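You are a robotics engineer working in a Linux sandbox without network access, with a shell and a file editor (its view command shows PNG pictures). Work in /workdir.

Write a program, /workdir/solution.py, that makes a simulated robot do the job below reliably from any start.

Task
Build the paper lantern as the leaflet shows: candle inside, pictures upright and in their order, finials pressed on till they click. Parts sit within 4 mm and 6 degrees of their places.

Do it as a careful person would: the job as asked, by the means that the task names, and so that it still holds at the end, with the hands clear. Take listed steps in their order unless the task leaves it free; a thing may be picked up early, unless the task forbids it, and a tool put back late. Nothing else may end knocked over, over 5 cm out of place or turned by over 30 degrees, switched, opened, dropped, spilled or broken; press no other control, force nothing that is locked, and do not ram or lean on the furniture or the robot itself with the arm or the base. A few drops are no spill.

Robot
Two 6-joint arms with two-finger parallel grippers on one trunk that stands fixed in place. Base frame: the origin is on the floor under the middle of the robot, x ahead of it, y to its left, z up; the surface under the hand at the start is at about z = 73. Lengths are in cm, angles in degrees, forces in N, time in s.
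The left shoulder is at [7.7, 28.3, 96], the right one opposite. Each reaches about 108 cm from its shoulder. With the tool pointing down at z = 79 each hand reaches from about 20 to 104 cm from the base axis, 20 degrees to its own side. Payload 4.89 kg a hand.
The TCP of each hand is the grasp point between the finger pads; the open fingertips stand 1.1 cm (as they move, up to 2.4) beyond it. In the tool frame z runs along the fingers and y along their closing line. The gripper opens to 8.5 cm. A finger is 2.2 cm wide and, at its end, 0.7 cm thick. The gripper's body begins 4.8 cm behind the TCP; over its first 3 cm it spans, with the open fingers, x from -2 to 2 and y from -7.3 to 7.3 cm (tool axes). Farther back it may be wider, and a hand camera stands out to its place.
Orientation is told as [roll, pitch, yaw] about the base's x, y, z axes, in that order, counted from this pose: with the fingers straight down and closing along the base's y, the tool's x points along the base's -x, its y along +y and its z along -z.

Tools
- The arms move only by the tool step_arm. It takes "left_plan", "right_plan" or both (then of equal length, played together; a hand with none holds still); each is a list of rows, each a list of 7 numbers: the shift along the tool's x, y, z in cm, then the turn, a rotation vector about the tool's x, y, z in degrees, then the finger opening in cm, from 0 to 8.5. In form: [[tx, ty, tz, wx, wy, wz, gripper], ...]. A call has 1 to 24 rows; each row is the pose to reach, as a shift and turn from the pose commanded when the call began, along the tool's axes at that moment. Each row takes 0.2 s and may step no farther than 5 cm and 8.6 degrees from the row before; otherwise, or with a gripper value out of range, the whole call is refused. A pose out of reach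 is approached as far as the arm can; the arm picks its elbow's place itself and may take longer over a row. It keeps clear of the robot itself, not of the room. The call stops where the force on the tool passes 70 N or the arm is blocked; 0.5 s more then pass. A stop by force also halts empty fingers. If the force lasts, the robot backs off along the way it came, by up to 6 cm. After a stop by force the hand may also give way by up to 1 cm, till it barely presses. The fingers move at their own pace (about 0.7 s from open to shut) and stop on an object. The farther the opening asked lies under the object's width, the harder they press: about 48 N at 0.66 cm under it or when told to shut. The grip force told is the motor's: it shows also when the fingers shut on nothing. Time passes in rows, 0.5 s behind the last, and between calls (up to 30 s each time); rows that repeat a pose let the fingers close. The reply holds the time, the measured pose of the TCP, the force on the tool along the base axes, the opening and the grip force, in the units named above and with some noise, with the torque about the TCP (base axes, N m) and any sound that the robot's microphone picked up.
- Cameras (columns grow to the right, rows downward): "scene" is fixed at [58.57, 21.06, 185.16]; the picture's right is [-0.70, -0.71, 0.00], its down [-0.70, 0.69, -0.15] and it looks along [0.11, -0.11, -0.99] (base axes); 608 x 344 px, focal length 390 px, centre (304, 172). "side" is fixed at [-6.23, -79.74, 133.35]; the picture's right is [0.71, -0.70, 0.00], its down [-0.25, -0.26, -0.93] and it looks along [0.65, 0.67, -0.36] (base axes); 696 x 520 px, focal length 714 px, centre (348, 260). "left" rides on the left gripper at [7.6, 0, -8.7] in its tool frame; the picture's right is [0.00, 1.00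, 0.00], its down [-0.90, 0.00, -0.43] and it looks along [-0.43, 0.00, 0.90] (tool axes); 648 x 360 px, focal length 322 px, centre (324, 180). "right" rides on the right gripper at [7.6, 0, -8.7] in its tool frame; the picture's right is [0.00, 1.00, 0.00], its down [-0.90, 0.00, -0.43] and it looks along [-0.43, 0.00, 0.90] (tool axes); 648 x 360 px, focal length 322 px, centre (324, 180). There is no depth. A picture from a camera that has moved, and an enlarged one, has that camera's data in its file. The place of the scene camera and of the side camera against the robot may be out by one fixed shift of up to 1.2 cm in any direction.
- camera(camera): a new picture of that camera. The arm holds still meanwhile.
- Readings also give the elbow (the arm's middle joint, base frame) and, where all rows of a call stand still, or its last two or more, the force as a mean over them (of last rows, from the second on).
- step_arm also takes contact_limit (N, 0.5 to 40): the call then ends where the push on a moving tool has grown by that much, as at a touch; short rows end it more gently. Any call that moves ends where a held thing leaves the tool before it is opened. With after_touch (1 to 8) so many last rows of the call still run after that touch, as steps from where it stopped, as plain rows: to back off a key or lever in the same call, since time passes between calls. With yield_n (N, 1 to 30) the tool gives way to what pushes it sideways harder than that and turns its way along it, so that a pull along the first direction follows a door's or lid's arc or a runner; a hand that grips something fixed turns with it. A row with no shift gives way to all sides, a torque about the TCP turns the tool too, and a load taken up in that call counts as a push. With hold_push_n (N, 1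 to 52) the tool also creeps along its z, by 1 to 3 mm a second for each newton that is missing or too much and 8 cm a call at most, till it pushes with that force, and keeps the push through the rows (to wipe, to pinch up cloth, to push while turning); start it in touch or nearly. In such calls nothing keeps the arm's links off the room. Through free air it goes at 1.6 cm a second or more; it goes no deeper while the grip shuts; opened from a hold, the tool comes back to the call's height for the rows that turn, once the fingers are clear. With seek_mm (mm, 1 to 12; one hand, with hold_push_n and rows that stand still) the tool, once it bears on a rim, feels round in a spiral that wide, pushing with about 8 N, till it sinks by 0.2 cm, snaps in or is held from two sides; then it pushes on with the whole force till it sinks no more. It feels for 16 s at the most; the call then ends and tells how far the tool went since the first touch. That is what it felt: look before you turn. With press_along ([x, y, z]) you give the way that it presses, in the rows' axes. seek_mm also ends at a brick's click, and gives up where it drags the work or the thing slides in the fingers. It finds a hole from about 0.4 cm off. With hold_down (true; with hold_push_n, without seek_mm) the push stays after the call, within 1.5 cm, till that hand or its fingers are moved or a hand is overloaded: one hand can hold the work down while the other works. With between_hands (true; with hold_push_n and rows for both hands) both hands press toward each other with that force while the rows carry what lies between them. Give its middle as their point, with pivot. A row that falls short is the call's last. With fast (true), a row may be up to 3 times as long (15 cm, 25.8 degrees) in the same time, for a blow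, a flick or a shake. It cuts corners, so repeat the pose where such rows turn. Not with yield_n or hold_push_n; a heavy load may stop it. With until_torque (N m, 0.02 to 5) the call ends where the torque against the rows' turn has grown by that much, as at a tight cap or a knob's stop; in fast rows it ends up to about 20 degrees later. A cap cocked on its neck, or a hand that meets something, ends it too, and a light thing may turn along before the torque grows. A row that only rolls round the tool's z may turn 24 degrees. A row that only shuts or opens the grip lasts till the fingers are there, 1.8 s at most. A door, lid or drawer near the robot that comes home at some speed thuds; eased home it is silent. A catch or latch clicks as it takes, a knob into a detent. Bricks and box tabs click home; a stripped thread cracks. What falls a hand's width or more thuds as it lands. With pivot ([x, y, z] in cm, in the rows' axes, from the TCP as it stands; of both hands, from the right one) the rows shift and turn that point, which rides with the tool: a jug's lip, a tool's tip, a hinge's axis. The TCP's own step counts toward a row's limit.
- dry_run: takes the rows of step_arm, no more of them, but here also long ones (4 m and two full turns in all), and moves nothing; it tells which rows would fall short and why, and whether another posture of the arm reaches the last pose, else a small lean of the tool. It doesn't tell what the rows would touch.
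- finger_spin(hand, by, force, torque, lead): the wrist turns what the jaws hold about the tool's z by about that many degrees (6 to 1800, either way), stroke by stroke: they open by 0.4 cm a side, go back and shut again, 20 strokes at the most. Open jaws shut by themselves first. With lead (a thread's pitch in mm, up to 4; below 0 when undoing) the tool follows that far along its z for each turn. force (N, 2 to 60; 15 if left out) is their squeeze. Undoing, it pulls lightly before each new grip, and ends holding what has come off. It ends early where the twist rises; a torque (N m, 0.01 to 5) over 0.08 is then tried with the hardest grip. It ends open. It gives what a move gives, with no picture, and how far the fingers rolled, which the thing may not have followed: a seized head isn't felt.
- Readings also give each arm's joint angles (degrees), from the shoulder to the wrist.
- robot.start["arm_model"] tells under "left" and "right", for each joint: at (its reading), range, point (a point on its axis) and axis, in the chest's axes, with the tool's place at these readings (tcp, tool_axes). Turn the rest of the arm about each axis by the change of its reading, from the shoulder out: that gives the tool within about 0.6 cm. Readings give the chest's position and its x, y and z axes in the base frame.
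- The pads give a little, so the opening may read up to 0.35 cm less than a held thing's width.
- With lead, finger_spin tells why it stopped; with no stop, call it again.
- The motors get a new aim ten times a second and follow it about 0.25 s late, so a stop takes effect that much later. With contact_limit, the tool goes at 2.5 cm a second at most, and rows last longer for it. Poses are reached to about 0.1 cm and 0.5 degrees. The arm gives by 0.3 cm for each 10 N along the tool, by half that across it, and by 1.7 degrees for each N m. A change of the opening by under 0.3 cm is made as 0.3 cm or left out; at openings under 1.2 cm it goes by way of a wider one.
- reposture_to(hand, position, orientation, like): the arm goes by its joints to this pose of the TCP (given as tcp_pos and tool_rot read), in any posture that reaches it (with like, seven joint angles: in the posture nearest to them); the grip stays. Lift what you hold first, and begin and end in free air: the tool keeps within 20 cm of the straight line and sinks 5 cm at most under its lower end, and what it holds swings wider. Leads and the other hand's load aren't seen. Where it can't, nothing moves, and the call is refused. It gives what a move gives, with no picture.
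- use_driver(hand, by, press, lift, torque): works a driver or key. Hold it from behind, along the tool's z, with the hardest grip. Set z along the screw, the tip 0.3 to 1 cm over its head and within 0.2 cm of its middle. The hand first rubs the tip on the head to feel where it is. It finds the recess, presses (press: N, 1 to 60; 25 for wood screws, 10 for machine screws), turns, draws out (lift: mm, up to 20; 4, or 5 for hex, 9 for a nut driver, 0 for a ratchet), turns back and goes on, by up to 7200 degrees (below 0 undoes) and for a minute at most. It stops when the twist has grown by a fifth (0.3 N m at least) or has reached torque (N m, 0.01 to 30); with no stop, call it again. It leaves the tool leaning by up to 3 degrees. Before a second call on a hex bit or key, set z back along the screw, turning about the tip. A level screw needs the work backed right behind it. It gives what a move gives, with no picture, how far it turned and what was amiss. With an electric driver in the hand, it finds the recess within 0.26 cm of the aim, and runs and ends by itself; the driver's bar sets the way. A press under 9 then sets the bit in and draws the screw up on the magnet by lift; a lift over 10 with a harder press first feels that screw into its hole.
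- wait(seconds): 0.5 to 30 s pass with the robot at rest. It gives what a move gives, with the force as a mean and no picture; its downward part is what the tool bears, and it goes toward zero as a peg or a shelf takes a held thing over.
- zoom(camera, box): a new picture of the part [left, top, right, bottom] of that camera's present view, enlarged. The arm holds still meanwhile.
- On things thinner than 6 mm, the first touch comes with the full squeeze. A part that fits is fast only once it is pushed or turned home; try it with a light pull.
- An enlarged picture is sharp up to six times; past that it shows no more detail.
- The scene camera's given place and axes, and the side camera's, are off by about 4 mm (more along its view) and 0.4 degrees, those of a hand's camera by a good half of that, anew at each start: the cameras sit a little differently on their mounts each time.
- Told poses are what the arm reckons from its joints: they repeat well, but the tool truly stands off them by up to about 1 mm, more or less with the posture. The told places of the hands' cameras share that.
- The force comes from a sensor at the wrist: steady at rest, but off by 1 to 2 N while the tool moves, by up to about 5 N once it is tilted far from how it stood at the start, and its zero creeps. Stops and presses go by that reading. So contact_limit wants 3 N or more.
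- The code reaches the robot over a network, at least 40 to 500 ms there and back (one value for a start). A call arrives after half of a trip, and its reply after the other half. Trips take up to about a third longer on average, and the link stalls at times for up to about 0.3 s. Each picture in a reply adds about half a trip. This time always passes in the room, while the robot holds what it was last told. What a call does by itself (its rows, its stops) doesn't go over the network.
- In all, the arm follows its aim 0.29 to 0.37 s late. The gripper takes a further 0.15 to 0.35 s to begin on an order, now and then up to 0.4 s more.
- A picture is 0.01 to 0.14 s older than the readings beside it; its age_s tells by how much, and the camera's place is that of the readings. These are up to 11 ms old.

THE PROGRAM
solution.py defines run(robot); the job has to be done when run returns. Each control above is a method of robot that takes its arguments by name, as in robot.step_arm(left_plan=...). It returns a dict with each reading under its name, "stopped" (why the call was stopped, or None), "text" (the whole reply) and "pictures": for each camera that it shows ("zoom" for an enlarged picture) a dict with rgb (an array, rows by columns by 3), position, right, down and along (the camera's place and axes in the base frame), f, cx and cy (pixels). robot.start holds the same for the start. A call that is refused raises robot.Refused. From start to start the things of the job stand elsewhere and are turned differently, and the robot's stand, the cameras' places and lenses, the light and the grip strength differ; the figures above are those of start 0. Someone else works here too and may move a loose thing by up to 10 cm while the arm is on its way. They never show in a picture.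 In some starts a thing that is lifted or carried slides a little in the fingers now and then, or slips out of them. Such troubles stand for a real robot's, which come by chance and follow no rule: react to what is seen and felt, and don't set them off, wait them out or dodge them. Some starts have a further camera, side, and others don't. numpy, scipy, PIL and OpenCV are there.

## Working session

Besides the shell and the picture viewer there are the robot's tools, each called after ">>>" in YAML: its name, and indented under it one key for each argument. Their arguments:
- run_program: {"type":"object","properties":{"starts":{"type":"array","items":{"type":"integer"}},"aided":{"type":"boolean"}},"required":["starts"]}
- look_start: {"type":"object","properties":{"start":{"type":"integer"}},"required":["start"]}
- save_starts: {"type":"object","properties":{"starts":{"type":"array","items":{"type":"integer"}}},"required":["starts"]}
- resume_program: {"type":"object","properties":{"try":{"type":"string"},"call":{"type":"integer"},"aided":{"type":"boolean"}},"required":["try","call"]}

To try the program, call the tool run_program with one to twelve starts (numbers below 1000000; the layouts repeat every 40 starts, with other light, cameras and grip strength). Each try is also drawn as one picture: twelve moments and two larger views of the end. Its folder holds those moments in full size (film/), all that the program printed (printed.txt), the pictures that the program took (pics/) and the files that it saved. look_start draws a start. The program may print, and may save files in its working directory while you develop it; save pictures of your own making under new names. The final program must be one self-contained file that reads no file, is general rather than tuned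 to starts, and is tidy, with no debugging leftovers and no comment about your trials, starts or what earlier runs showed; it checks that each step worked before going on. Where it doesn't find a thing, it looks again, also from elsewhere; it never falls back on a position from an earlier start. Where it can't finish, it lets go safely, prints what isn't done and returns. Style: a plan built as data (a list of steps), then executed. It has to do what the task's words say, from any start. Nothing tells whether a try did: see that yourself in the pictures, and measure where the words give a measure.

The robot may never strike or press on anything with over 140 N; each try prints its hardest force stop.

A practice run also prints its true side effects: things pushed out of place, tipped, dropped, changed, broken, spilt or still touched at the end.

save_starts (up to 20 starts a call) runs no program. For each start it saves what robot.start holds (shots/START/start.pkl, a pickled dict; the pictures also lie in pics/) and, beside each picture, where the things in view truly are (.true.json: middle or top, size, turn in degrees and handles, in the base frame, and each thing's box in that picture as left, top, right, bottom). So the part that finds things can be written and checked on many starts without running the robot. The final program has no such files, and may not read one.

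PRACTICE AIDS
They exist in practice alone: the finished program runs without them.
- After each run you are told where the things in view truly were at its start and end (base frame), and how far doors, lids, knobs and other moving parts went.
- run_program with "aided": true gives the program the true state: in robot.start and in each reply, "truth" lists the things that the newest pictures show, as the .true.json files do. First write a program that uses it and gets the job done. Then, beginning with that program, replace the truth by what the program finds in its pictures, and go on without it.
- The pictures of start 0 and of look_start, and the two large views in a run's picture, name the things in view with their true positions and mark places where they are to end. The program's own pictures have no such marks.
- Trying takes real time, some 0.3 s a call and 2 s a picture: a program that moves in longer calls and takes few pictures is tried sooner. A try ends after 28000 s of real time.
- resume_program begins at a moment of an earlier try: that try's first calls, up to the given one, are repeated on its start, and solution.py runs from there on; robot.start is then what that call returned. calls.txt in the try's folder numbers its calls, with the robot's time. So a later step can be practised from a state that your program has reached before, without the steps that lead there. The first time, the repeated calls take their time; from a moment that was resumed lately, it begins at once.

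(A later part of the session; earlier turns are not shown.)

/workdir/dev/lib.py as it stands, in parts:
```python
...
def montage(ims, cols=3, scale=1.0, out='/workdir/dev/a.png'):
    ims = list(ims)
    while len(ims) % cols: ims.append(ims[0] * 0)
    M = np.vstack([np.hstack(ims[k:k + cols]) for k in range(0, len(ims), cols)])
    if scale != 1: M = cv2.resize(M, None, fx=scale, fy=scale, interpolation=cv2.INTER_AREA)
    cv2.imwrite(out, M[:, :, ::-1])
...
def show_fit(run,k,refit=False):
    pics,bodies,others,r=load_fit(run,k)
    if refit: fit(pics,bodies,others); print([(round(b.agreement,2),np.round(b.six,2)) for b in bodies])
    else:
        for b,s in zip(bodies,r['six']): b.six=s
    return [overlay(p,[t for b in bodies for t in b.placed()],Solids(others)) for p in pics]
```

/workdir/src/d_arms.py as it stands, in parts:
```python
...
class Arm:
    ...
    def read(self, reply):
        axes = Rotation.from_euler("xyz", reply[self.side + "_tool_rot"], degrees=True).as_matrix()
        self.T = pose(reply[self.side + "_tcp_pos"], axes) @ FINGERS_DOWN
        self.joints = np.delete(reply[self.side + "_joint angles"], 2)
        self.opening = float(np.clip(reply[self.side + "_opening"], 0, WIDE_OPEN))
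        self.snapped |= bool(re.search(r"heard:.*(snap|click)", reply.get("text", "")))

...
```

```bash
cd /workdir && cat src/g_joining.py
```

```text
# ---------------------------------------------------------------- picking up and setting down

def standing_body(part, reach):
    """How a part that stands or lies on the table may differ from where it is thought to be."""
    if part.shape is POST and tilt_of(part.T) < 10:
        return Body([part], part.T, (0.4, 0.4, 0.05, 1, 1, 2), (reach / 2, reach / 2, 0, 0, 0, 3))
    if part.shape in (PANEL, STRIP) and tilt_of(part.T) < 10:
        return Body([part], part.T, (0.5, 0.3, 0.05, 1.5, 0, 1.5), (reach, reach / 2, 0, 0, 0, 2))
    lying = 10 < tilt_of(part.T) < 170
    twist = 20 if part.shape is FINIAL and lying else 4 if lying or part.shape in (FRAME, PLINTH) else 0
    return Body([part], pose(part.middle()), (1, 1, 0.05, 0, 0, twist), (reach, reach, 0, 0, 0, twist))


def look_again(bench, arm, part, reach=0.8):
    """Corrects the part's place from where the hand stands; tells whether the part is there."""
    body = standing_body(part, reach)
    fit([bench.picture(arm, part.corners(), 1.5)], [body], bench.besides([part]))
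    if body.agreement > 0.5:
        body.accept()
    return body.agreement > 0.5


def reach_for(bench, arm, part, hold):
    """Brings the open hand round the part, with a look on the way and one on arrival."""
    for _ in range(3):
        T = part.T @ hold.T
        bench.travel(arm, hold.backed_off(T), min(WIDE_OPEN, hold.opening + 2.5))
        if not look_again(bench, arm, part):
            raise Lost(f"the {part.name} is not where it was")
        if apart(T, part.T @ hold.T)[0] < 0.6:
            break
    T = part.T @ hold.T
    arm.line(hold.backed_off(T), hold.opening, settle=2)
    if arm.line(T, step=0.4, contact_limit=7) or not look_again(bench, arm, part) or apart(T, part.T @ hold.T)[0] > 0.6:
        arm.line(hold.backed_off(T), step=1.5)
        raise Lost(f"the {part.name} is not between the fingers")


def grip(bench, arm, part, hold):
    bench.park(bench.other(arm))
    reach_for(bench, arm, part, hold)
    arm.set_jaws(0)
    if abs(arm.opening - hold.width + 0.1) > 0.4:
        let_go(arm, hold)
        raise Lost(f"the {part.name} was not gripped")
    arm.take(part, hold)


def pick_up(bench, arm, part, hold):
    lift = lift_for(bench, part)
    grip(bench, arm, part, hold)
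    for _ in range(3):
        if arm.rise(arm.source[2, 3] + lift - part.T[2, 3], step=0.5, contact_limit=15) is None:
            return
    raise Trouble(f"the {part.name} is stuck")


def let_go(arm, hold):
    arm.held = None
    arm.set_jaws(hold.opening)
    arm.line(hold.backed_off(arm.aim), step=1.5, settle=0)


def bring(arm, T, **options):
    """Moves the held part to T."""
    return arm.line(T @ inverse(arm.grip), **options)


def put_down(bench, arm, T):
    """Carries the held part to a resting place and leaves it there."""
    part = arm.held
    bench.travel(arm, raised(T, lift_for(bench, Thing(part.name, part.shape, T), part)) @ inverse(arm.grip))
    bring(arm, raised(T, -0.3), step=0.25, settle=0, contact_limit=4)
    let_go(arm, arm.hold)
    part.T = T


# ---------------------------------------------------------------- seats

ANY_TURN, QUARTER_TURNS, HALF_TURNS = range(0, 360, 15), (0, 90, 180, 270), (0, 180)


class Seat:
    """Where a part belongs on a base.

    The part meets its guides at the height entry above its home, and is free of all round it
    at the height clear.
    """

    def __init__(self, base, offset, turns, entry, clear=None):
        self.base, self.offset, self.turns, self.entry, self.clear = base, offset, turns, entry, clear or entry

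    def home(self, angle=0):
        return self.base.T @ self.offset @ turn(Z, angle)

    def homes(self):
        return {angle: self.home(angle) for angle in self.turns}

    def nearest_turn(self, part):
        relative = inverse(self.home()) @ part.T
        angle = math.degrees(math.atan2(relative[1, 0] - relative[0, 1], relative[0, 0] + relative[1, 1]))
        return angle if self.turns is ANY_TURN else round(angle / self.turns[1]) * self.turns[1]

    def above(self, part, height):
        """The pose of the part this high over its home."""
        return raised(self.home(self.nearest_turn(part)), height)

    def approach(self, part):
        """The height at which a carried part arrives."""
        return self.clear + 1.8 + SAG.get(part.shape, 0)


def lantern_body(bench, reach):
    """The pieces of the lantern that have next to no play."""
    plinth = bench.built[0]
    firm = [thing for thing in bench.built if thing.shape in (PLINTH, POST, FRAME)]
    return Body(firm, plinth.T, (0.5, 0.5, 0.08, 0, 0, 1.5), (reach, reach, 0.1, 0, 0, 3 * reach))


# ---------------------------------------------------------------- measuring a held part

def held_body(arm, wide, slide=0.0):
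    """How the part in the fingers may differ from where it is thought to be: mostly along the pads."""
    frame = arm.T @ pose((fingertip(arm.width) - 1) * Z)
    search = (0.7, 0.15, 0.9, 1, 8, 1) if wide else (0.3, 0.05, 0.3, 0, 2, 0)
    if arm.held.shape in (FRAME, FINIAL):
        search = np.add(search, (0, 0, 0, 3, 0, 3))
    return Body(placed([arm.held], pose(-slide * Z)), frame, (0.5, 0.1, 0.5, 1.5, 5, 1.5), search)


def meeting_points(part, seat):
    """The part's foot, and the mouth of the seat that it is to enter."""
    corners = part.shape.corners
    foot = np.c_[corners[:, :2], np.minimum(corners[:, 2], 2.5)]
    return np.vstack([apply(part.T, foot), apply(seat.above(part, seat.entry), foot[:4])])


def watch(bench, arm, seat):
    """Takes the other hand to where it sees the held part and its seat from a new side."""
    part, observer = arm.held, bench.other(arm)
    points = meeting_points(part, seat)
    own, present = (unit(points.mean(0) - (each.T @ CAMERA)[:3, 3]) for each in (arm, observer))
    down = seat.above(part, 0) @ inverse(arm.grip)
    keep_off = np.vstack([arm.balls(down), arm.balls(arm.hold.backed_off(down))])
    watching = apart(observer.T, PARKED[observer.side])[0] > 2

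    def merit(sight):
        crosswise = abs(cross(unit(own * (X + Y)), unit(sight * (X + Y)))[2])
        return 2 * min(crosswise, 0.8) - abs(sight[2]) / 2 - watching * (sight @ present > 0.93)

    elevations = (14, 22, 32) if part.shape is FRAME else (22, 34, 48)
    if not (bench.look_at(observer, points, elevations, (26, 34, 44), merit, keep_off) or watching
            or bench.look_at(observer, points, (10, 28, 40, 56), (22, 30, 52, 64), merit, keep_off)):
        raise Trouble(f"the {part.name} cannot be watched")


def measure(bench, arm, seat, wide):
    """Finds the held part and its seat in both hands' pictures; tells for each whether it was made out."""
    part, observer = arm.held, bench.other(arm)
    points = meeting_points(part, seat)
    pictures = [bench.picture(each, points, 2.5 if wide else 1.3) for each in (arm, observer)]
    if wide and part.shape in (POST, PANEL, CANDLE):
        pictures.append(bench.picture(observer, np.vstack([points, part.corners()]), 1.5))
    if seat.base is bench.built[0]:
        guide, riders = lantern_body(bench, 0.8 if wide else 0.3), bench.built
    else:
        guide, riders = standing_body(seat.base, 0.8 if wide else 0.3), []
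    held, others = held_body(arm, wide), bench.besides([part] + guide.things)
    fit(pictures, [held, guide], others)
    for slide in (1.2, 2.4, 3.6) if wide else ():
        if held.agreement < 0.8:
            lower_down = held_body(arm, wide, slide)
            fit(pictures, [lower_down, guide], others)
            held = max(held, lower_down, key=lambda body: body.agreement)
    if held.agreement > 0.55:
        part.T = rigid(held.placed()[0].T)
        arm.grip = inverse(arm.T) @ part.T
    if guide.agreement > 0.55:
        guide.accept(riders)
    return held.agreement > (0.55 if wide else 0.78), guide.agreement > 0.55


def line_up(bench, arm, seat):
    """Measures and corrects till the part hangs straight over its seat."""
    part, wide, misses = arm.held, True, 0
    for _ in range(9):
        part_seen, seat_seen = measure(bench, arm, seat, wide)
        target = seat.above(part, seat.clear + 0.5)
        shift, angle = apart(part.T, target)
        if part_seen and seat_seen:
            if shift < 0.3 and angle < 1.5:
                return
            over = raised(target, max(part.T[2, 3] - target[2, 3], 0))
            if shift > 1 and part.T[2, 3] < target[2, 3]:
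                arm.rise(target[2, 3] - part.T[2, 3], step=1)
            if apart(part.T, over)[0] > 0.6:
                bring(arm, over, step=0.5, settle=0, contact_limit=6)
            bring(arm, target, step=0.5, settle=0, contact_limit=6)
        elif wide:
            misses += 1
            if misses == 3:
                break
            if not seat_seen:
                find_lantern(bench, bench.other(arm))
            bench.travel(arm, seat.above(part, seat.approach(part)) @ inverse(arm.grip))
            watch(bench, arm, seat)
        wide = not (part_seen and seat_seen)
    raise Trouble(f"the {part.name} could not be lined up with its seat")


# ---------------------------------------------------------------- joining

def hover(arm, T):
    """Brings the held part's foot finely to T.  The arm stands a little off any aim, so it tries several."""
    shape, random = arm.held.shape, np.random.default_rng(0)
    foot = shape.corners[:4] * (X + Y)
    allowed = np.array((0.07, 0.04) if shape in (PANEL, STRIP) else (0.05, 0.05))
    aim = T
    for attempt in range(10):
        sway = nudge((attempt > 1) * random.uniform(-1, 1, 6) * (0, 0, 0, 0.5, 0.5, 0))
        bring(arm, aim @ sway, step=0.4, settle=0)
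        miss = (apply(inverse(T) @ arm.held.T, foot) - foot)[:, :2]
        if np.all(np.abs(miss) < allowed * (1 + 0.08 * attempt)):
            return
        aim = aim @ nudge(-0.7 * difference(T, arm.held.T) * (1, 1, 0, 0, 0, 1))


def lower(arm, seat, offset):
    """Feels the part down into its seat, entering with this offset; gives how far it has stayed above it."""
    part = arm.held
    home = seat.above(part, 0)
    mouth = raised(home, seat.entry) @ pose(offset)
    if part.T[2, 3] < mouth[2, 3] + 0.7 or not bring(arm, raised(mouth, 0.4), step=0.4, settle=0, contact_limit=4):
        hover(arm, raised(mouth, 0.4))
        hand = inverse(raised(mouth, part.T[2, 3] - mouth[2, 3])) @ arm.aim
        stages = [(raised(mouth, -min(0.6, seat.entry / 2)), 0.08, 8), (raised(home, 0.45), 0.4, 10),
                  (raised(home, -0.3), 0.08, 7)]
        for T, step, limit in stages:
            if part.T[2, 3] - T[2, 3] > 0.25 and arm.line(T @ hand, step=step, settle=0, contact_limit=limit):
                break
    return part.T[2, 3] - home[2, 3]


ENTRY_OFFSETS = [(0, 0, 0), (0, 0, 0), (0, 0.08, 0), (0, -0.08, 0), (0, 0, 0), (0.1, 0, 0), (-0.1, 0, 0),
                 (0, 0, 0), (0, 0.16, 0), (0, -0.16, 0)]
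SNAP_FORCE = 48


def push_down(arm, force):
    arm.play([arm.aim] * 8, hold_push_n=force, press_along=list(map(float, -arm.T[2, :3])))


def join(bench, part, seat, move):
    """Picks the part up and sets it into its seat."""
    arm, hold = move.arm, move.hold
    pick_up(bench, arm, part, hold)
    bench.travel(arm, raised(seat.home(move.turn), seat.approach(part)) @ inverse(arm.grip))
    for attempt, offset in enumerate(ENTRY_OFFSETS):
        if attempt != 1 and not any(offset):
            watch(bench, arm, seat)
        line_up(bench, arm, seat)
        left = lower(arm, seat, offset)
        if left < (0.7 if part.shape is FINIAL else 0.3):
            break
        arm.rise(seat.clear + 0.5 - left, step=0.6)
    else:
        raise Trouble(f"the {part.name} does not go in")
    if part.shape is FINIAL and not arm.snapped:
        push_down(arm, SNAP_FORCE)
    let_go(arm, hold)
    if not is_seated(bench, part, seat):
        raise Lost(f"the {part.name} has not stayed in its seat")


def is_seated(bench, part, seat):
    """Looks whether the part is at home in its seat, and books it if so."""
    guess = Thing(part.name, part.shape, seat.above(part, 0))
    for arm in sorted(bench.arms, key=lambda arm: -np.linalg.norm(arm.T[:3, 3] - guess.middle())) * 2:
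        camera = arm.T @ CAMERA
        if unit(guess.middle() - camera[:3, 3]) @ camera[:3, 2] < 0.85 and not bench.look_at(arm, guess.corners(), (35, 50, 65)):
            continue
        body = Body([guess], guess.T, (0.3, 0.3, 0.3, 1, 1, 1), (0.25, 0.25, 0.5, 0, 0, 0))
        fit([bench.picture(arm, guess.corners(), 1.5)], [body], bench.besides([part]))
        if body.agreement > 0.5 and np.linalg.norm(body.six[:3]) < 0.4:
            part.T = guess.T
            bench.built.append(part)
            return True
        bench.park(arm)
    return False


def press_home(bench, part):
    """Presses on the part's top with shut fingers till it snaps; tells whether it did."""
    top = apply(part.T, part.shape.corners[4:].mean(0))
    for arm, yaw in itertools.product(bench.arms, (0, 45, -45, 90, -90)):
        T = hand_pose(top + (fingertip(0) + 0.6) * Z, yaw)
        if min(bench.room(arm, alone=True).at(raised(T, height), 0) for height in (0, 4)) > 0:
            bench.park(bench.other(arm))
            bench.travel(arm, raised(T, 4), 0)
            arm.snapped = False
            arm.line(raised(T, -1.2), step=0.2, settle=0, contact_limit=4)
            push_down(arm, 52)
            arm.line(raised(T, 4), step=1.5)
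            return arm.snapped
    return False


# ---------------------------------------------------------------- when a part is not as planned

def free_spots(bench, part, arm):
    """Places on the table or a tray with room round them for the part, the nearest to the arm first."""
    size = np.linalg.norm(part.shape.corners - part.shape.middle, axis=1).max() + 3.5
    disc = np.array([(x, y, 0.75, 0.3) for x, y in itertools.product(np.arange(-size, size, 0.8), repeat=2)
                     if math.hypot(x, y) < size])
    around, (x, y, _) = Solids(bench.besides([part])), apply(MIRROR[arm.side], SHOULDER)
    spots = [on_table(*spot) for spot in itertools.product(np.arange(bench.front + size, bench.back - size, 3.0),
                                                           np.arange(-50, 70, 4.0))]
    spots.sort(key=lambda spot: math.hypot(spot[0, 3] - x, spot[1, 3] - y) + 0.5 * apart(spot, part.T)[0])
    return (spot for spot in spots if around.gap(moved_balls(spot, disc)) > 0)


def lay_elsewhere(bench, part, seat, arms):
    """Lays a part that cannot go straight to its seat so that it can be taken anew."""
    source = part.T
    for spot in itertools.islice(free_spots(bench, part, arms[0]), 0, 24, 3):
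        stops = []
        for rest, yaw in itertools.product(RESTS[part.shape], range(0, 360, 30)):
            part.T = spot @ turn(Z, yaw) @ rest
            set_down(bench, part)
            onward = choose_move(bench, part, seat.homes(), seat.approach(part), HOLDS[part.shape], arms)
            if onward:
                stops.append((onward.cost, part.T))
        part.T, stops = source, [T for _, T in sorted(stops, key=lambda stop: stop[0])]
        for some in (stops[:3], stops[3:]):
            move = choose_move(bench, part, dict(enumerate(some)), 4, HOLDS[part.shape] + LAYING_HOLDS.get(part.shape, []), arms)
            if move:
                pick_up(bench, move.arm, part, move.hold)
                return put_down(bench, move.arm, some[move.turn])
    raise Trouble(f"there is no way to bring the {part.name} to its seat")


def install(bench, name, seat, arms):
    """Brings a loose part of this name into the seat; gives the part and the arm that did it."""
    for _ in range(6):
        moves = [(choose_move(bench, part, seat.homes(), seat.approach(part), HOLDS[part.shape], arms), part)
                 for part in bench.loose(name)]
        move, part = min(moves, key=lambda pair: pair[0].cost if pair[0] else math.inf)
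        try:
            if move is None:
                lay_elsewhere(bench, part, seat, arms)
                continue
            join(bench, part, seat, move)
        except Lost as lost:
            print(f"{lost}: looking for it")
            for arm in bench.arms:
                arm.set_jaws(max(arm.opening, 2.5))
            if np.linalg.norm((part.T - seat.home())[:2, 3]) > 2 or not is_seated(bench, part, seat):
                find_again(bench, part)
                continue
        return part, move.arm
    raise Trouble(f"the {name} keeps getting away")
```

```bash
cd /workdir && cat src/h_plan.py; cat dev/debug.py dev/build.sh dev/lg.sh dev/ed.py
```

```text
# ---------------------------------------------------------------- the steps of the leaflet

RING_HOLDS = [Hold(hand_pose((0, 0, DECK + 0.12), yaw), 6.0, 8.2) for yaw in range(0, 360, 15)]


def working_ways(bench, plinth):
    """Free ways for the plinth as lists of poses, the best first: near to the right arm, with a corner towards it."""
    shoulder = apply(MIRROR["right"], SHOULDER)
    around = Solids(bench.besides([plinth]))
    panels = Solids([thing for thing in bench.things if thing.shape is PANEL])
    rim = np.array([(*point, 0.3) for point in PLINTH.edges[:, :3]]) - [0, 0, 0.6, 0]
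    places = []
    for x, y in itertools.product(np.arange(bench.front + 10, plinth.T[0, 3] + 3), plinth.T[1, 3] + np.arange(-16, 12)):
        radial = math.degrees(math.atan2(y - shoulder[1], x - shoulder[0]))
        twist = (radial - yaw_of(plinth.T)) % 90 - 45
        T = upright((x, y, plinth.T[2, 3]), yaw_of(plinth.T) + twist)
        if panels.gap(np.array([[x, y, TABLE + 8, 0]])) > 15 and around.gap(moved_balls(T, rim)) > 1.5:
            places.append((math.hypot(x - shoulder[0], y - shoulder[1]) + 0.1 * apart(plinth.T, T)[0], T))
    margin = min(around.gap(moved_balls(plinth.T, rim)), 1.0) - 0.2
    for _, T in sorted(places, key=lambda place: place[0]):
        for shifted, turned in ((0.5, 0.5), (0.6, 0), (1, 0), (0, 1)):
            via = plinth.T @ nudge(difference(plinth.T, T) * np.repeat((shifted, turned), 3))
            way = between(plinth.T, via, 0.7) + between(via, T, 0.7)
            if all(around.gap(moved_balls(at, rim)) > margin for at in way):
                yield way
                break


def set_plinth(bench):
    """Slides the plinth by its ring to where both hands reach over the lantern."""
    plinth = bench.named("plinth")[0]
    bench.built = [plinth]
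    for _ in range(4):
        ways = list(itertools.islice(working_ways(bench, plinth), 6))
        ends = [way[-1] for way in ways]
        move = choose_move(bench, plinth, dict(enumerate(ends[:1])), 3, RING_HOLDS, bench.arms[::-1]) or \
            choose_move(bench, plinth, dict(enumerate(ends)), 3, RING_HOLDS, bench.arms[::-1])
        if move is None or (apart(plinth.T, ends[0])[0] < 2 and apart(plinth.T, ends[0])[1] < 8):
            return
        arm = move.arm
        try:
            grip(bench, arm, plinth, move.hold)
            hand = inverse(plinth.T) @ arm.aim
            arm.play([T @ hand for T in between(plinth.T, ways[move.turn][0], 0.7) + ways[move.turn]])
            let_go(arm, move.hold)
            if not look_again(bench, arm, plinth):
                raise Lost("the plinth has not followed the fingers")
            return
        except Lost as lost:
            print(f"{lost}: looking for it")
            arm.line(raised(arm.aim, 6), WIDE_OPEN, step=1.5)
            find_lantern(bench, arm)
    raise Trouble("the plinth keeps getting away")


def free_corner(bench, height):
    """Of the plinth's corners that have no part at this height yet, the one farthest from the left arm."""
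    towards = apply(inverse(bench.built[0].T), apply(MIRROR["left"], SHOULDER))
    taken = [apply(inverse(bench.built[0].T), thing.T[:3, 3]) for thing in bench.built]
    free = [(x, y, height) for x, y in CORNERS if all(np.linalg.norm(place - (x, y, height)) > 1 for place in taken)]
    return pose(max(free, key=lambda place: np.linalg.norm(towards - place)))


def side(bench, number):
    """The sides of the plinth counted anticlockwise from above, from the side of the first panel."""
    plinth, sides = bench.built[0], [turn(Z, 90 * k) @ pose(PITCH * Y) for k in range(4)]
    panels = [thing for thing in bench.built if thing.shape is PANEL]
    if panels:
        towards = apply(inverse(plinth.T), panels[0].T[:3, 3])
        first = max(range(4), key=lambda k: sides[k][:3, 3] @ towards)
    else:
        towards = apply(inverse(plinth.T), apply(MIRROR["right"], SHOULDER))
        first = min(range(4), key=lambda k: (sides[k][:3, 3] + sides[k - 1][:3, 3]) @ towards)
    return sides[(first + number) % 4]


RIM = DECK + POST_TOP - TENON
PIN_LENGTH = PIN_TOP - POST_TOP


def groove_seat(bench, number, height):
    return Seat(bench.built[0], raised(side(bench, number), height), HALF_TURNS, RIM - height, RIM - height + PIN_LENGTH)


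def fit_holder(bench):
    install(bench, "holder", Seat(bench.built[0], pose(DECK * Z), ANY_TURN, 0.7), bench.arms)


def fit_candle(bench):
    install(bench, "candle", Seat(bench.named("holder")[0], pose(0.6 * Z), ANY_TURN, 1.6), bench.arms)


def fit_post(bench):
    install(bench, "post", Seat(bench.built[0], free_corner(bench, DECK - TENON), QUARTER_TURNS, TENON), bench.arms)


def fit_panel(bench, name, number):
    install(bench, name + " panel", groove_seat(bench, number, DECK), bench.arms[::-1])


def fit_strip(bench, number):
    install(bench, "strip", groove_seat(bench, number, DECK + PANEL_HEIGHT), bench.arms[::-1])


def fit_frame(bench):
    install(bench, "frame", Seat(bench.built[0], pose(RIM * Z), QUARTER_TURNS, PIN_LENGTH), bench.arms[::-1])


def fit_finial(bench):
    finial, arm = install(bench, "finial", Seat(bench.built[0], free_corner(bench, RIM + 1), ANY_TURN, PIN_LENGTH - 1), bench.arms)
    if not (arm.snapped or press_home(bench, finial)):
        print("a finial was pressed on, but was not heard to click")


def fit_lid(bench):
    install(bench, "lid", Seat(bench.built[0], pose((RIM + 1 - LID_PLUG) * Z), ANY_TURN, LID_PLUG, 1.0), bench.arms)


PLAN = [
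    ("find the parts", survey, ()),
    ("set the plinth within reach", set_plinth, ()),
    ("holder into the ring", fit_holder, ()),
    ("candle into the holder", fit_candle, ()),
    *[(f"post {k + 1}", fit_post, ()) for k in range(4)],
    *[(f"{name} panel", fit_panel, (name, -k)) for k, name in enumerate(("bamboo", "chrysanthemum", "orchid", "plum"))],
    *[(f"lattice strip {k + 1}", fit_strip, (-k,)) for k in range(4)],
    ("top frame", fit_frame, ()),
    *[(f"finial {k + 1}", fit_finial, ()) for k in range(4)],
    ("lid", fit_lid, ()),
]


def clear_hands(bench):
    """Puts back what a hand still holds, and takes both hands away from the work."""
    for arm in sorted(bench.arms, key=lambda arm: arm.held is not None):
        try:
            if arm.held:
                put_down(bench, arm, arm.source)
            bench.park(arm)
        except (Trouble, bench.robot.Refused) as trouble:
            print(f"while clearing the {arm.side} hand: {trouble}")
            if arm.held:
                arm.rise(-25, step=0.5, contact_limit=4)
                let_go(arm, arm.hold)
            arm.rise(8, step=0.5, contact_limit=8)


def run(robot):
    bench = Bench(robot)
    for number, (name, step, arguments) in enumerate(PLAN):
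        try:
            step(bench, *arguments)
        except (Trouble, robot.Refused) as trouble:
            print(f"stopped at '{name}': {trouble}")
            print("not done: " + ", ".join(name for name, _, _ in PLAN[number:]))
            break
    else:
        print("the lantern is built")
    clear_hands(bench)


# ======================= development harness
import pickle, sys, time as _time, traceback
np.set_printoptions(suppress=True, linewidth=200)
class Spy:
    def __init__(s, robot): s.r, s.start, s.calls, s.pics = robot, robot.start, 0, 0; s.Refused = robot.Refused; s.quiet = False
    def __getattr__(s, name):
        f = getattr(s.r, name)
        def g(**kw):
            s.calls += 1
            out = f(**kw)
            if 'clock' in out: s.clock = out['clock']
            if name == 'step_arm' and not s.quiet:
                t = out['text']; extra = [l for l in t.split('\n') if l and not l.startswith(('left_', 'right_', 'clock', 'chest')) and 'joints allow' not in l]
                side = 'left' if 'left_plan' in kw else 'right'
                LOG(f"   #{s.calls} {side[0]} n={len(kw[side+'_plan'])} g={kw[side+'_plan'][-1][6]:.1f} {dict((k,v) for k,v in kw.items() if 'plan' not in k) or ''} -> {out[side+'_tcp_pos']} {out[side+'_tool_rot']} o={out[side+'_opening']} F={out[side+'_wrist_force']} {(out['stopped'] or '')[:60]} {' '.join(l for l in extra if l != out['stopped'] and not l.startswith('stopped in row'))[:300]}")
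            return out
        return g
_log = open('log.txt', 'w') if __name__ != 'offline' else None
def LOG(*a): print(*a, file=_log, flush=True)
def show6(T): return np.round(np.r_[T[:3, 3], Rotation.from_matrix(T[:3, :3]).as_euler('xyz', degrees=True)], 2)
_count = [0]
_picture = Bench.picture
def picture(self, arm, *a, **k):
    p = _picture(self, arm, *a, **k); self.robot.pics += 1; p.number = self.robot.pics; return p
Bench.picture = picture
def pack(p): return dict(side=p.arm.side, mount=p.arm.mount.copy(), balls=p.balls.astype(np.float32), focal=p.focal, centre=p.centre, hand=p.hand, number=p.number)
SHAPES = {id(v): k for k, v in list(globals().items()) if isinstance(v, Shape)}
def packt(t): return (t.name, SHAPES.get(id(t.shape)) or t.shape.solids, t.T.copy())
_fit = fit
_recs = open('fits.pkl', 'wb') if __name__ != 'offline' else None
QUIET = [False]
def fit(pictures, bodies, others):
    rec = dict(pics=[pack(p) for p in pictures], bodies=[([packt(t) for t in b.things], b.origin.copy(), b.spread, b.search) for b in bodies], others=[packt(t) for t in others])
    quiet = QUIET[0]; QUIET[0] = True
    _fit(pictures, bodies, others); QUIET[0] = quiet
    if quiet: return
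    _count[0] += 1; rec['id'] = _count[0]; rec['six'] = [b.six.copy() for b in bodies]; pickle.dump(rec, _recs); _recs.flush()
    LOG(f"   fit{_count[0]} {[p.number for p in pictures]} " + ' | '.join(f"{b.things[0].name}{'+' * (len(b.things) > 1)} {b.agreement:.2f} {np.round(b.six, 2)}" for b in bodies))
_calibrate = calibrate
def calibrate(pictures, plinth, others):
    QUIET[0] = True; m = _calibrate(pictures, plinth, others); QUIET[0] = False
    LOG('   calib', np.round(m, 3), [np.round(difference(np.eye(4), a.mount), 2) for a in {p.arm: 0 for p in pictures}], show6(plinth.T)); return m
_likely = likely_places
def likely_places(pictures, things, known, area, *a):
    t = _time.process_time(); out = _likely(pictures, things, known, area, *a)
    pickle.dump(dict(id=0, likely=things[0].name, pics=[pack(p) for p in pictures], known=[packt(t) for t in known], area=area), _recs)
    LOG('   likely', SHAPES.get(id(things[0].shape)), [p.number for p in pictures], ' '.join(f"({T[0,3]:.1f},{T[1,3]:.1f},{yaw_of(T):.0f}):{m:.2f}" for T, m in out), f"{_time.process_time()-t:.1f}s"); return out

import warnings; warnings.filterwarnings('ignore', message='Gimbal')
_choose = choose_move
def choose_move(bench, part, *a):
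    t = _time.process_time(); m = _choose(bench, part, *a)
    if sys._getframe(1).f_code.co_name != 'lay_elsewhere' or len(a[2]) > len(HOLDS.get(part.shape, [])): LOG('   move', part.name, m and (round(m.cost, 2), m.arm.side, show6(m.hold.T @ FINGERS_DOWN), m.turn), f"{_time.process_time()-t:.1f}s")
    return m
_lower = lower
def lower(arm, seat, offset):
    r = _lower(arm, seat, offset); LOG(f'   lower {arm.held.name} left {r:.2f} {offset}'); return r
_print = print
def print(*a, **k):
    _print(*a, **k)
    if not k: LOG('   !!', *a)
_hover = hover
def hover(arm, T):
    c = arm.robot.calls; arm.robot.quiet = True
    try: _hover(arm, T)
    finally: arm.robot.quiet = False
    LOG(f'   hover {arm.robot.calls - c} calls', np.round(difference(T, arm.held.T), 2))
def dump(bench, k):
    d = dict(things=[packt(t) for t in bench.things], bounds=[packt(t) for t in bench.bounds], built=[bench.things.index(t) for t in bench.built],
             mounts=[a.mount for a in bench.arms], jaws=[a.jaws for a in bench.arms], step=k, calls=bench.robot.calls,
             rest={n: v for n, v in vars(bench).items() if n in ('front', 'back')})
    pickle.dump(d, open(f'state{k}.pkl', 'wb'))
def unpackt(t): return Thing(t[0], globals()[t[1]] if isinstance(t[1], str) else Shape(t[1]), rigid(t[2]))
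def restore(bench, path):
    d = pickle.load(open(path, 'rb'))
    bench.things = [unpackt(t) for t in d['things']]; bench.bounds = [unpackt(t) for t in d['bounds']]; bench.built = [bench.things[i] for i in d['built']]
    for a, m, j in zip(bench.arms, d['mounts'], d['jaws']): a.mount, a.jaws = m, j
    vars(bench).update(d['rest']); bench.robot.calls = d['calls']; return d['step']
RESUME, STOP = None, 99
_run, _init = run, Bench.__init__
def run(robot):
    t = _time.time(); spy = Spy(robot); spy.clock = 0
    if RESUME: spy.start = robot.wait(seconds=0.5)
    first = pickle.load(open(RESUME, 'rb'))['step'] if RESUME else 0
    def init(self, r):
        _init(self, r)
        if RESUME: restore(self, RESUME); spy.calls += 1
    Bench.__init__ = init
    def wrap(k, name, step):
        def g(bench, *args):
            dump(bench, k); LOG(f"== {k} {name} call {spy.calls} t={spy.clock:.0f} real={_time.time()-t:.0f}")
            try: step(bench, *args)
            except Exception as e:
                LOG(traceback.format_exc()); raise
            dump(bench, k + 1)
        return g
    PLAN[:] = [(name, wrap(k, name, step), args) for k, (name, step, args) in enumerate(PLAN)][first:STOP]
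    _run(spy); LOG(f"== end call {spy.calls} t={spy.clock:.0f} real={_time.time()-t:.0f}")
#!/bin/bash
# usage: build.sh [extra files appended after the harness]
cd /workdir; cat src/[a-z]_*.py "$@" > solution.py; python -m py_compile solution.py && rm -rf __pycache__ && wc -l solution.py
#!/bin/bash
# lg.sh RUN STEP [lines] : the log of one step, compact
awk -v s="== $2 " 'index($0,s)==1{p=1;print;next} /^== /{if(p)exit} p' /workdir/runs/$1/log.txt | sed 's/np.float64//g; s/array//g; s/  */ /g; s/\[ /[/g; s/ \]/]/g; s/'"'"'contact_limit'"'"': /cl/; s/stopped in row //; s/, /,/g' | cut -c1-${4:-170} | head -${3:-200}
def sub(f,a,b):
    s=open(f).read(); assert a in s,(f,a); open(f,'w').write(s.replace(a,b,1))
def cut(f,a,b,new):
    s=open(f).read(); i=s.index(a); j=s.index(b,i) if b else len(s); open(f,'w').write(s[:i]+new+s[j:])
A,B,C,D,E,F,G,H=['/workdir/src/'+n for n in 'a_geometry.py b_shapes.py c_vision.py d_arms.py e_survey.py f_holds.py g_joining.py h_plan.py'.split()]
```

```bash
cd /workdir && ls runs | tail -20; dev/lg.sh 016_start53 17 80 200; cat dev/lib.py
```

```text
013_start0
014_start0
014_start17
014_start23
014_start31
014_start4
014_start6
015_start23
016_start42
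016_start44
016_start48
016_start50
016_start53
016_start59
016_start65
016_start67
016_start71
016_start73
016_start76
016_start78
== 17 finial 1 call 443 t=981 real=1504
 move finial ((1.16),'left',([-1.87,0. ,2.45,0. ,60. ,180.]),255) 0.2s
 move finial ((1.2),'left',([-1.87,0. ,2.45,0. ,60. ,180.]),255) 0.2s
 move finial None 0.0s
 move finial None 0.0s
 #444 r n=18 g=6.0 -> [49.93,-47.97,113.0] [0.1,-0.2,-0.2] o=5.99 F=[0.3,-0.5,0.0] 
 #445 l n=12 g=6.5 -> [86.38,54.11,81.65] [-0.2,-29.6,-0.4] o=6.52 F=[0.2,0.5,0.0] 
 fit130 [147] finial 1.00 [0.02 0.09 -0.02 0. 0. -0.05]
 #447 l n=3 g=4.0 -> [86.38,54.25,81.66] [-0.2,-29.7,-0.4] o=4.03 F=[0.1,0.1,0.0] 
 #448 l n=18 g=4.0 {cl7} -> [89.59,54.13,76.06] [-0.2,-29.7,-0.5] o=4.03 F=[-0.2,0.6,-0.1] 
 fit131 [148] finial 0.98 [0.02 -0. -0.01 0. 0. 0.23]
 #450 l n=2 g=0.0 -> [89.67,54.19,76.04] [-0.2,-29.7,-0.4] o=1.87 F=[-0.1,0.8,0.0] 
 #451 l n=10 g=0.0 {cl15} -> [89.64,54.17,80.01] [-0.2,-29.7,-0.5] o=1.87 F=[0.3,0.4,-0.4] 
 #452 l n=21 g=0.0 -> [79.85,12.49,99.42] [0.3,60.1,71.0] o=1.87 F=[0.5,0.8,-2.6] 
 #453 l n=1 g=0.0 -> [79.85,12.5,99.42] [0.3,60.0,71.0] o=1.87 F=[0.6,0.6,-2.4] 
 #454 r n=17 g=8.5 -> [67.06,7.6,107.59] [-0.1,-52.5,15.0] o=8.51 F=[2.0,-0.1,1.9] 
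 fit132 [149,150] finial 0.93 [0. 0.07 -0.15 -0.06 4.82 0.2] | plinth+ 0.83 [-0.03 0.06 -0.06 0. 0. 0.37]
 #457 l n=3 g=0.0 {cl6} -> [79.86,12.38,98.12] [0.5,55.3,71.2] o=1.87 F=[0.8,1.3,-2.6] 
 fit133 [151,152] finial 0.93 [0. 0.01 0.04 0.03 -1.35 0.11] | plinth+ 0.90 [-0.06 -0.03 -0.01 0. 0. 0.12]
 hover 1 calls [-0.03 0.01 -0.05 -0.24 0.12 -0.07]
 #461 l n=12 g=0.0 {cl8} -> [79.86,12.42,97.04] [0.7,56.4,71.3] o=1.87 F=[0.7,0.5,-2.0] 
 #462 l n=12 g=0.0 {cl7} -> [79.86,12.42,96.64] [0.6,56.7,71.3] o=1.87 F=[0.7,0.8,-0.5] 12 (left hand): the force on the tool changed 
 lower finial left 0.22 (0,0,0)
 #463 l n=8 g=0.0 {'hold_push_n': 48,'press_along': [-0.8358073613682702,-0.005749248424969433,0.5489927147286723]} -> [79.95,12.44,96.11] [-0.6,58.2,70.5] o=1.87 F=[-1.2,-0.7,47.3] heard: snap
 #464 l n=2 g=4.0 -> [80.09,12.45,96.15] [-0.6,58.2,70.6] o=4.0 F=[0.4,0.7,-2.5] 
 #465 l n=5 g=4.0 -> [81.63,17.51,97.46] [0.5,56.7,71.1] o=4.0 F=[0.7,0.5,-2.0] 
 fit134 [153] finial 0.50 [-0.07 -0.03 -0.02 -0.05 0.02 0.]
 #467 r n=17 g=8.5 -> [49.82,-47.97,113.07] [-0.2,-0.1,0.2] o=8.51 F=[-0.2,0.1,0.1] 
 fit135 [154] finial 0.47 [0.11 -0.05 0.06 -0.04 -0.01 0.]
 #469 l n=13 g=4.0 -> [49.88,47.92,113.07] [-0.1,0.0,-0.1] o=4.0 F=[0.2,-0.2,-0.6] 
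 #470 r n=15 g=8.5 -> [71.09,2.73,109.3] [-0.1,-39.5,45.1] o=8.51 F=[0.7,-0.4,1.1] 
 fit136 [155] finial 0.48 [-0.05 -0.12 -0.05 -0. 0.03 -0.]
 #472 r n=15 g=8.5 -> [49.83,-47.99,113.02] [0.0,-0.2,0.0] o=8.51 F=[0.0,-0.1,0.2] 
 #473 l n=11 g=8.5 -> [72.79,14.57,111.8] [0.4,-24.5,-29.9] o=8.48 F=[0.1,1.1,-0.9] 
 fit137 [156] finial 0.34 [-0.2 -0.01 -0.01 -0.02 -0.14 -0.]
 #475 l n=11 g=8.5 -> [49.92,47.92,113.03] [0.2,0.0,0.0] o=8.48 F=[-0.1,-0.3,-0.3] 
 !! the finial has not stayed in its seat: looking for it
 #476 l n=2 g=8.5 -> [49.94,47.92,113.03] [0.2,0.1,0.0] o=8.48 F=[-0.1,-0.1,-0.1] 
 #477 r n=2 g=8.5 -> [49.87,-47.94,113.02] [0.0,-0.1,0.0] o=8.51 F=[-0.2,0.3,0.3] 
 #478 r n=15 g=8.5 -> [71.1,2.69,109.24] [-0.1,-39.4,44.9] o=8.51 F=[1.0,-1.0,0.7] 
 fit138 [157] finial 0.47 [-0.05 -0.1 -0.05 -0.04 0.04 -0.]
 #480 r n=15 g=8.5 -> [49.92,-47.91,112.98] [0.0,-0.3,-0.1] o=8.51 F=[0.5,-0.3,0.2] 
 #481 l n=11 g=8.5 -> [72.77,14.59,111.86] [-0.2,-24.3,-30.0] o=8.48 F=[0.4,1.1,-0.5] 
 fit139 [158] finial 0.35 [-0.2 -0.08 -0.07 0.02 -0.04 -0.]
 #483 l n=11 g=8.5 -> [49.97,47.99,113.01] [-0.1,-0.2,0.0] o=8.48 F=[0.4,-0.3,-0.7] 
 #484 r n=15 g=8.5 -> [71.11,2.65,109.3] [0.2,-39.4,44.6] o=8.51 F=[0.8,-0.8,0.8] 
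 fit140 [159] finial 0.46 [-0.03 -0.08 -0.07 -0.05 0.05 -0.]
 #486 r n=15 g=8.5 -> [49.98,-47.99,113.02] [0.2,0.2,0.1] o=8.51 F=[0.0,0.1,0.1] 
 #487 l n=11 g=8.5 -> [72.78,14.6,111.82] [0.2,-24.5,-30.1] o=8.48 F=[-0.1,0.9,-0.4] 
 fit141 [160] finial 0.33 [-0.22 -0.01 -0.01 -0.01 -0.15 -0.]
 #489 l n=11 g=8.5 -> [49.99,47.99,112.98] [0.1,-0.2,0.0] o=8.48 F=[0.2,0.1,-0.6] 
 #490 l n=13 g=8.5 -> [75.57,10.87,106.72] [0.1,0.5,0.0] o=8.48 F=[-0.1,0.1,-0.6] 
 likely sought [161] (70.9,2.1,150):0.20 (72.3,-0.3,180):0.20 0.3s
 fit142 [162] sought 0.52 [0.57 -0.34 0. 0. 0. -6.7]
 fit143 [162] sought 0.45 [0.59 -0.09 0. 0. 0. -3.35]
 fit144 [162] sought 0.45 [-0.19 -0.25 0. 0. 0. 2.55]
 fit145 [162] sought 0.44 [0.85 -0.32 0. 0. 0. -11.14]
 fit146 [162] sought 0.44 [0.71 -0.05 0. 0. 0. 18.35]
 fit147 [162] sought 0.58 [0.86 -0.23 0. 0. 0. 2.59]
 likely sought [161] (70.7,-0.7,0):0.18 (70.9,2.3,0):0.16 0.1s
 fit148 [163] sought 0.62 [0.84 0.58 -0. 0. 0. 0.]
 fit149 [164] sought 0.46 [0.79 0.02 -0. 0. 0. 0.]
 #495 l n=5 g=8.5 -> [74.64,25.63,102.55] [0.0,-4.7,-29.8] o=8.48 F=[-0.3,0.1,-0.9] 
 likely sought [161,165] (83.7,20.5,-120):0.35 (81.9,24.3,90):0.26 1.4s
 fit150 [166] sought 0.61 [0.25 0.38 0. 0. 0. 6.78]
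 fit151 [166] sought 0.70 [-0.26 0.64 -0. 0. 0. 34.39]
 fit152 [166] sought 0.00 [0.01 -0.47 0. 0. 0. 7.59]
 fit153 [166] sought 0.00 [-0.28 -0.52 0. 0. 0. 2.14]
 fit154 [166] sought 0.00 [-0.34 -0.27 0. 0. 0. -3.2]
 fit155 [166] sought 0.66 [0.07 0.49 -0. 0. 0. -23.06]
 move finial ((1.21),'left',([-1.87,0. ,2.45,0. ,60. ,180.]),255) 0.2s
 move finial None 0.0s
 move finial None 0.0s
 move finial None 0.0s
 #498 l n=11 g=6.5 -> [85.96,59.53,81.71] [0.0,-30.0,-10.5] o=6.48 F=[-0.4,0.5,-0.1] 
 fit156 [167] finial 1.00 [0.02 0.07 -0.02 0. 0. 0.46]
 #500 l n=3 g=4.0 -> [86.03,59.58,81.72] [0.1,-30.0,-10.1] o=4.0 F=[0.0,0.8,-0.3] 
 #501 l n=18 g=4.0 {cl7} -> [89.2,58.98,76.07] [0.1,-30.0,-10.1] o=4.0 F=[-0.5,0.8,-0.2] 
 fit157 [168] finial 1.00 [0.06 -0. -0.01 0. 0. 0.1]
 #503 l n=2 g=0.0 -> [89.2,58.99,76.08] [0.1,-30.0,-10.1] o=1.87 F=[0.4,0.3,0.2] 
import glob, pickle, sys, time
for f in sorted(glob.glob('/workdir/src/[a-z]_*.py')):
    exec(compile(open(f).read(), f, 'exec'), globals())
class FakeArm:
    def __init__(s, side): s.side = side; s.mount = np.eye(4)
def load_old(path, arms=None):
    arms = arms or {s: FakeArm(s) for s in ('left', 'right')}
    out = []
    for c in pickle.load(open(path, 'rb')):
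        b = moved_balls(pose(c['tp'], c['tR']), hand_balls(min(8.5, c['opening'])))
        out.append(Picture(arms[c['side']], c, c['tp'], b))
    return out, arms
def overlay(pic, things, others=None, gamma=0.7):
    im = np.ascontiguousarray((255 * (pic.rgb / 255) ** gamma).astype(np.uint8))
    t = Trace(pic, things, others or Solids([]), 0.2)
    if t.count:
        off, clear = t.peaks(0.05)
        for uv, o, c in zip(pic.pixels(t.points), off, clear):
            good = c > 0.25 and abs(o) < max(0.06, 0.9 * t.grain)
            cv2.circle(im, (int((uv[0] - .5) * 16), int((uv[1] - .5) * 16)), 20, (0, 255, 0) if good else (255, 0, 0), -1, cv2.LINE_AA, 4)
    return im
def montage(ims, cols=3, scale=1.0, out='/workdir/dev/a.png'):
    ims = list(ims)
    while len(ims) % cols: ims.append(ims[0] * 0)
    M = np.vstack([np.hstack(ims[k:k + cols]) for k in range(0, len(ims), cols)])
    if scale != 1: M = cv2.resize(M, None, fx=scale, fy=scale, interpolation=cv2.INTER_AREA)
    cv2.imwrite(out, M[:, :, ::-1])
def show6(T): return np.round(np.r_[T[:3, 3], Rotation.from_matrix(T[:3, :3]).as_euler('xyz', degrees=True)], 2)
np.set_printoptions(suppress=True, linewidth=200)
def rect(p,T,a,b,k,st=None):
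    U,V=np.meshgrid(np.arange(a[0],a[1],1/k),np.arange(b[1],b[0],-1/k))
    im=np.ascontiguousarray((255*(p.colours(apply(T,np.dstack([U,V,0*U])))/255.)**0.7).astype(np.uint8))
    st=st or (0.5 if k>60 else 1 if k>25 else 5)
    for x in np.arange(math.ceil(a[0]/st)*st,a[1],st): cv2.line(im,(int((x-a[0])*k),0),(int((x-a[0])*k),im.shape[0]),(255,0,0)); cv2.putText(im,f"{x:g}",(int((x-a[0])*k)+2,12),0,.4,(255,0,0))
    for y in np.arange(math.ceil(b[0]/st)*st,b[1],st): cv2.line(im,(0,int((b[1]-y)*k)),(im.shape[1],int((b[1]-y)*k)),(255,0,0)); cv2.putText(im,f"{y:g}",(2,int((b[1]-y)*k)-2),0,.4,(255,0,0))
    return im
def start_pics(n):
    s=pickle.load(open(f'/workdir/shots/{n}/start.pkl','rb')); out=[]
    for side in ('left','right'):
        T=pose(s[side+'_tcp_pos'],Rotation.from_euler('xyz',s[side+'_tool_rot'],degrees=True).as_matrix())@FINGERS_DOWN
        out.append(Picture(FakeArm(side),s['pictures'][side],T[:3,3],moved_balls(T,hand_balls(8.5))))
    return out
def unpackt(t): return Thing(t[0], globals()[t[1]] if isinstance(t[1], str) else Shape(t[1]), t[2].copy())
def records(run):
    out=[]
    with open(f'/workdir/runs/{run}/fits.pkl','rb') as f:
        try:
            while True: out.append(pickle.load(f))
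        except Exception: pass
    return out
def picfiles(run):
    return sorted(f for f in glob.glob(f'/workdir/runs/{run}/pics/*') if not f.endswith('json') and '/000_' not in f)
def unpackp(run,d,arms):
    p=Picture.__new__(Picture); a=arms.setdefault(d['side'],FakeArm(d['side'])); a.mount=d['mount']
    p.arm,p.balls,p.shift,p.focal,p.centre,p.hand,p.number=a,d['balls'].astype(float),np.zeros(3),d['focal'],d['centre'],d['hand'],d['number']
    p.rgb=cv2.imread(picfiles(run)[d['number']-1])[:,:,::-1].astype(np.float32); return p
def load_fit(run,k):
    r=[x for x in records(run) if x['id']==k][0]; arms={}
    pics=[unpackp(run,d,arms) for d in r['pics']]
    bodies=[Body([unpackt(t) for t in b[0]],b[1],b[2],b[3]) for b in r['bodies']]
    return pics,bodies,[unpackt(t) for t in r['others']],r
def show_fit(run,k,refit=False):
    pics,bodies,others,r=load_fit(run,k)
    if refit: fit(pics,bodies,others); print([(round(b.agreement,2),np.round(b.six,2)) for b in bodies])
    else:
        for b,s in zip(bodies,r['six']): b.six=s
    return [overlay(p,[t for b in bodies for t in b.placed()],Solids(others)) for p in pics]
```

```bash
cd /workdir && cat > dev/t20.py <<'E'
exec(open('dev/lib.py').read())
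ims=[]
for k in (133,134,135,137):
    ims+=show_fit('016_start53',k)
ims+=show_fit('016_start53',130)
montage(ims,3)
E
python dev/t20.py
```

```text
(no output)
```

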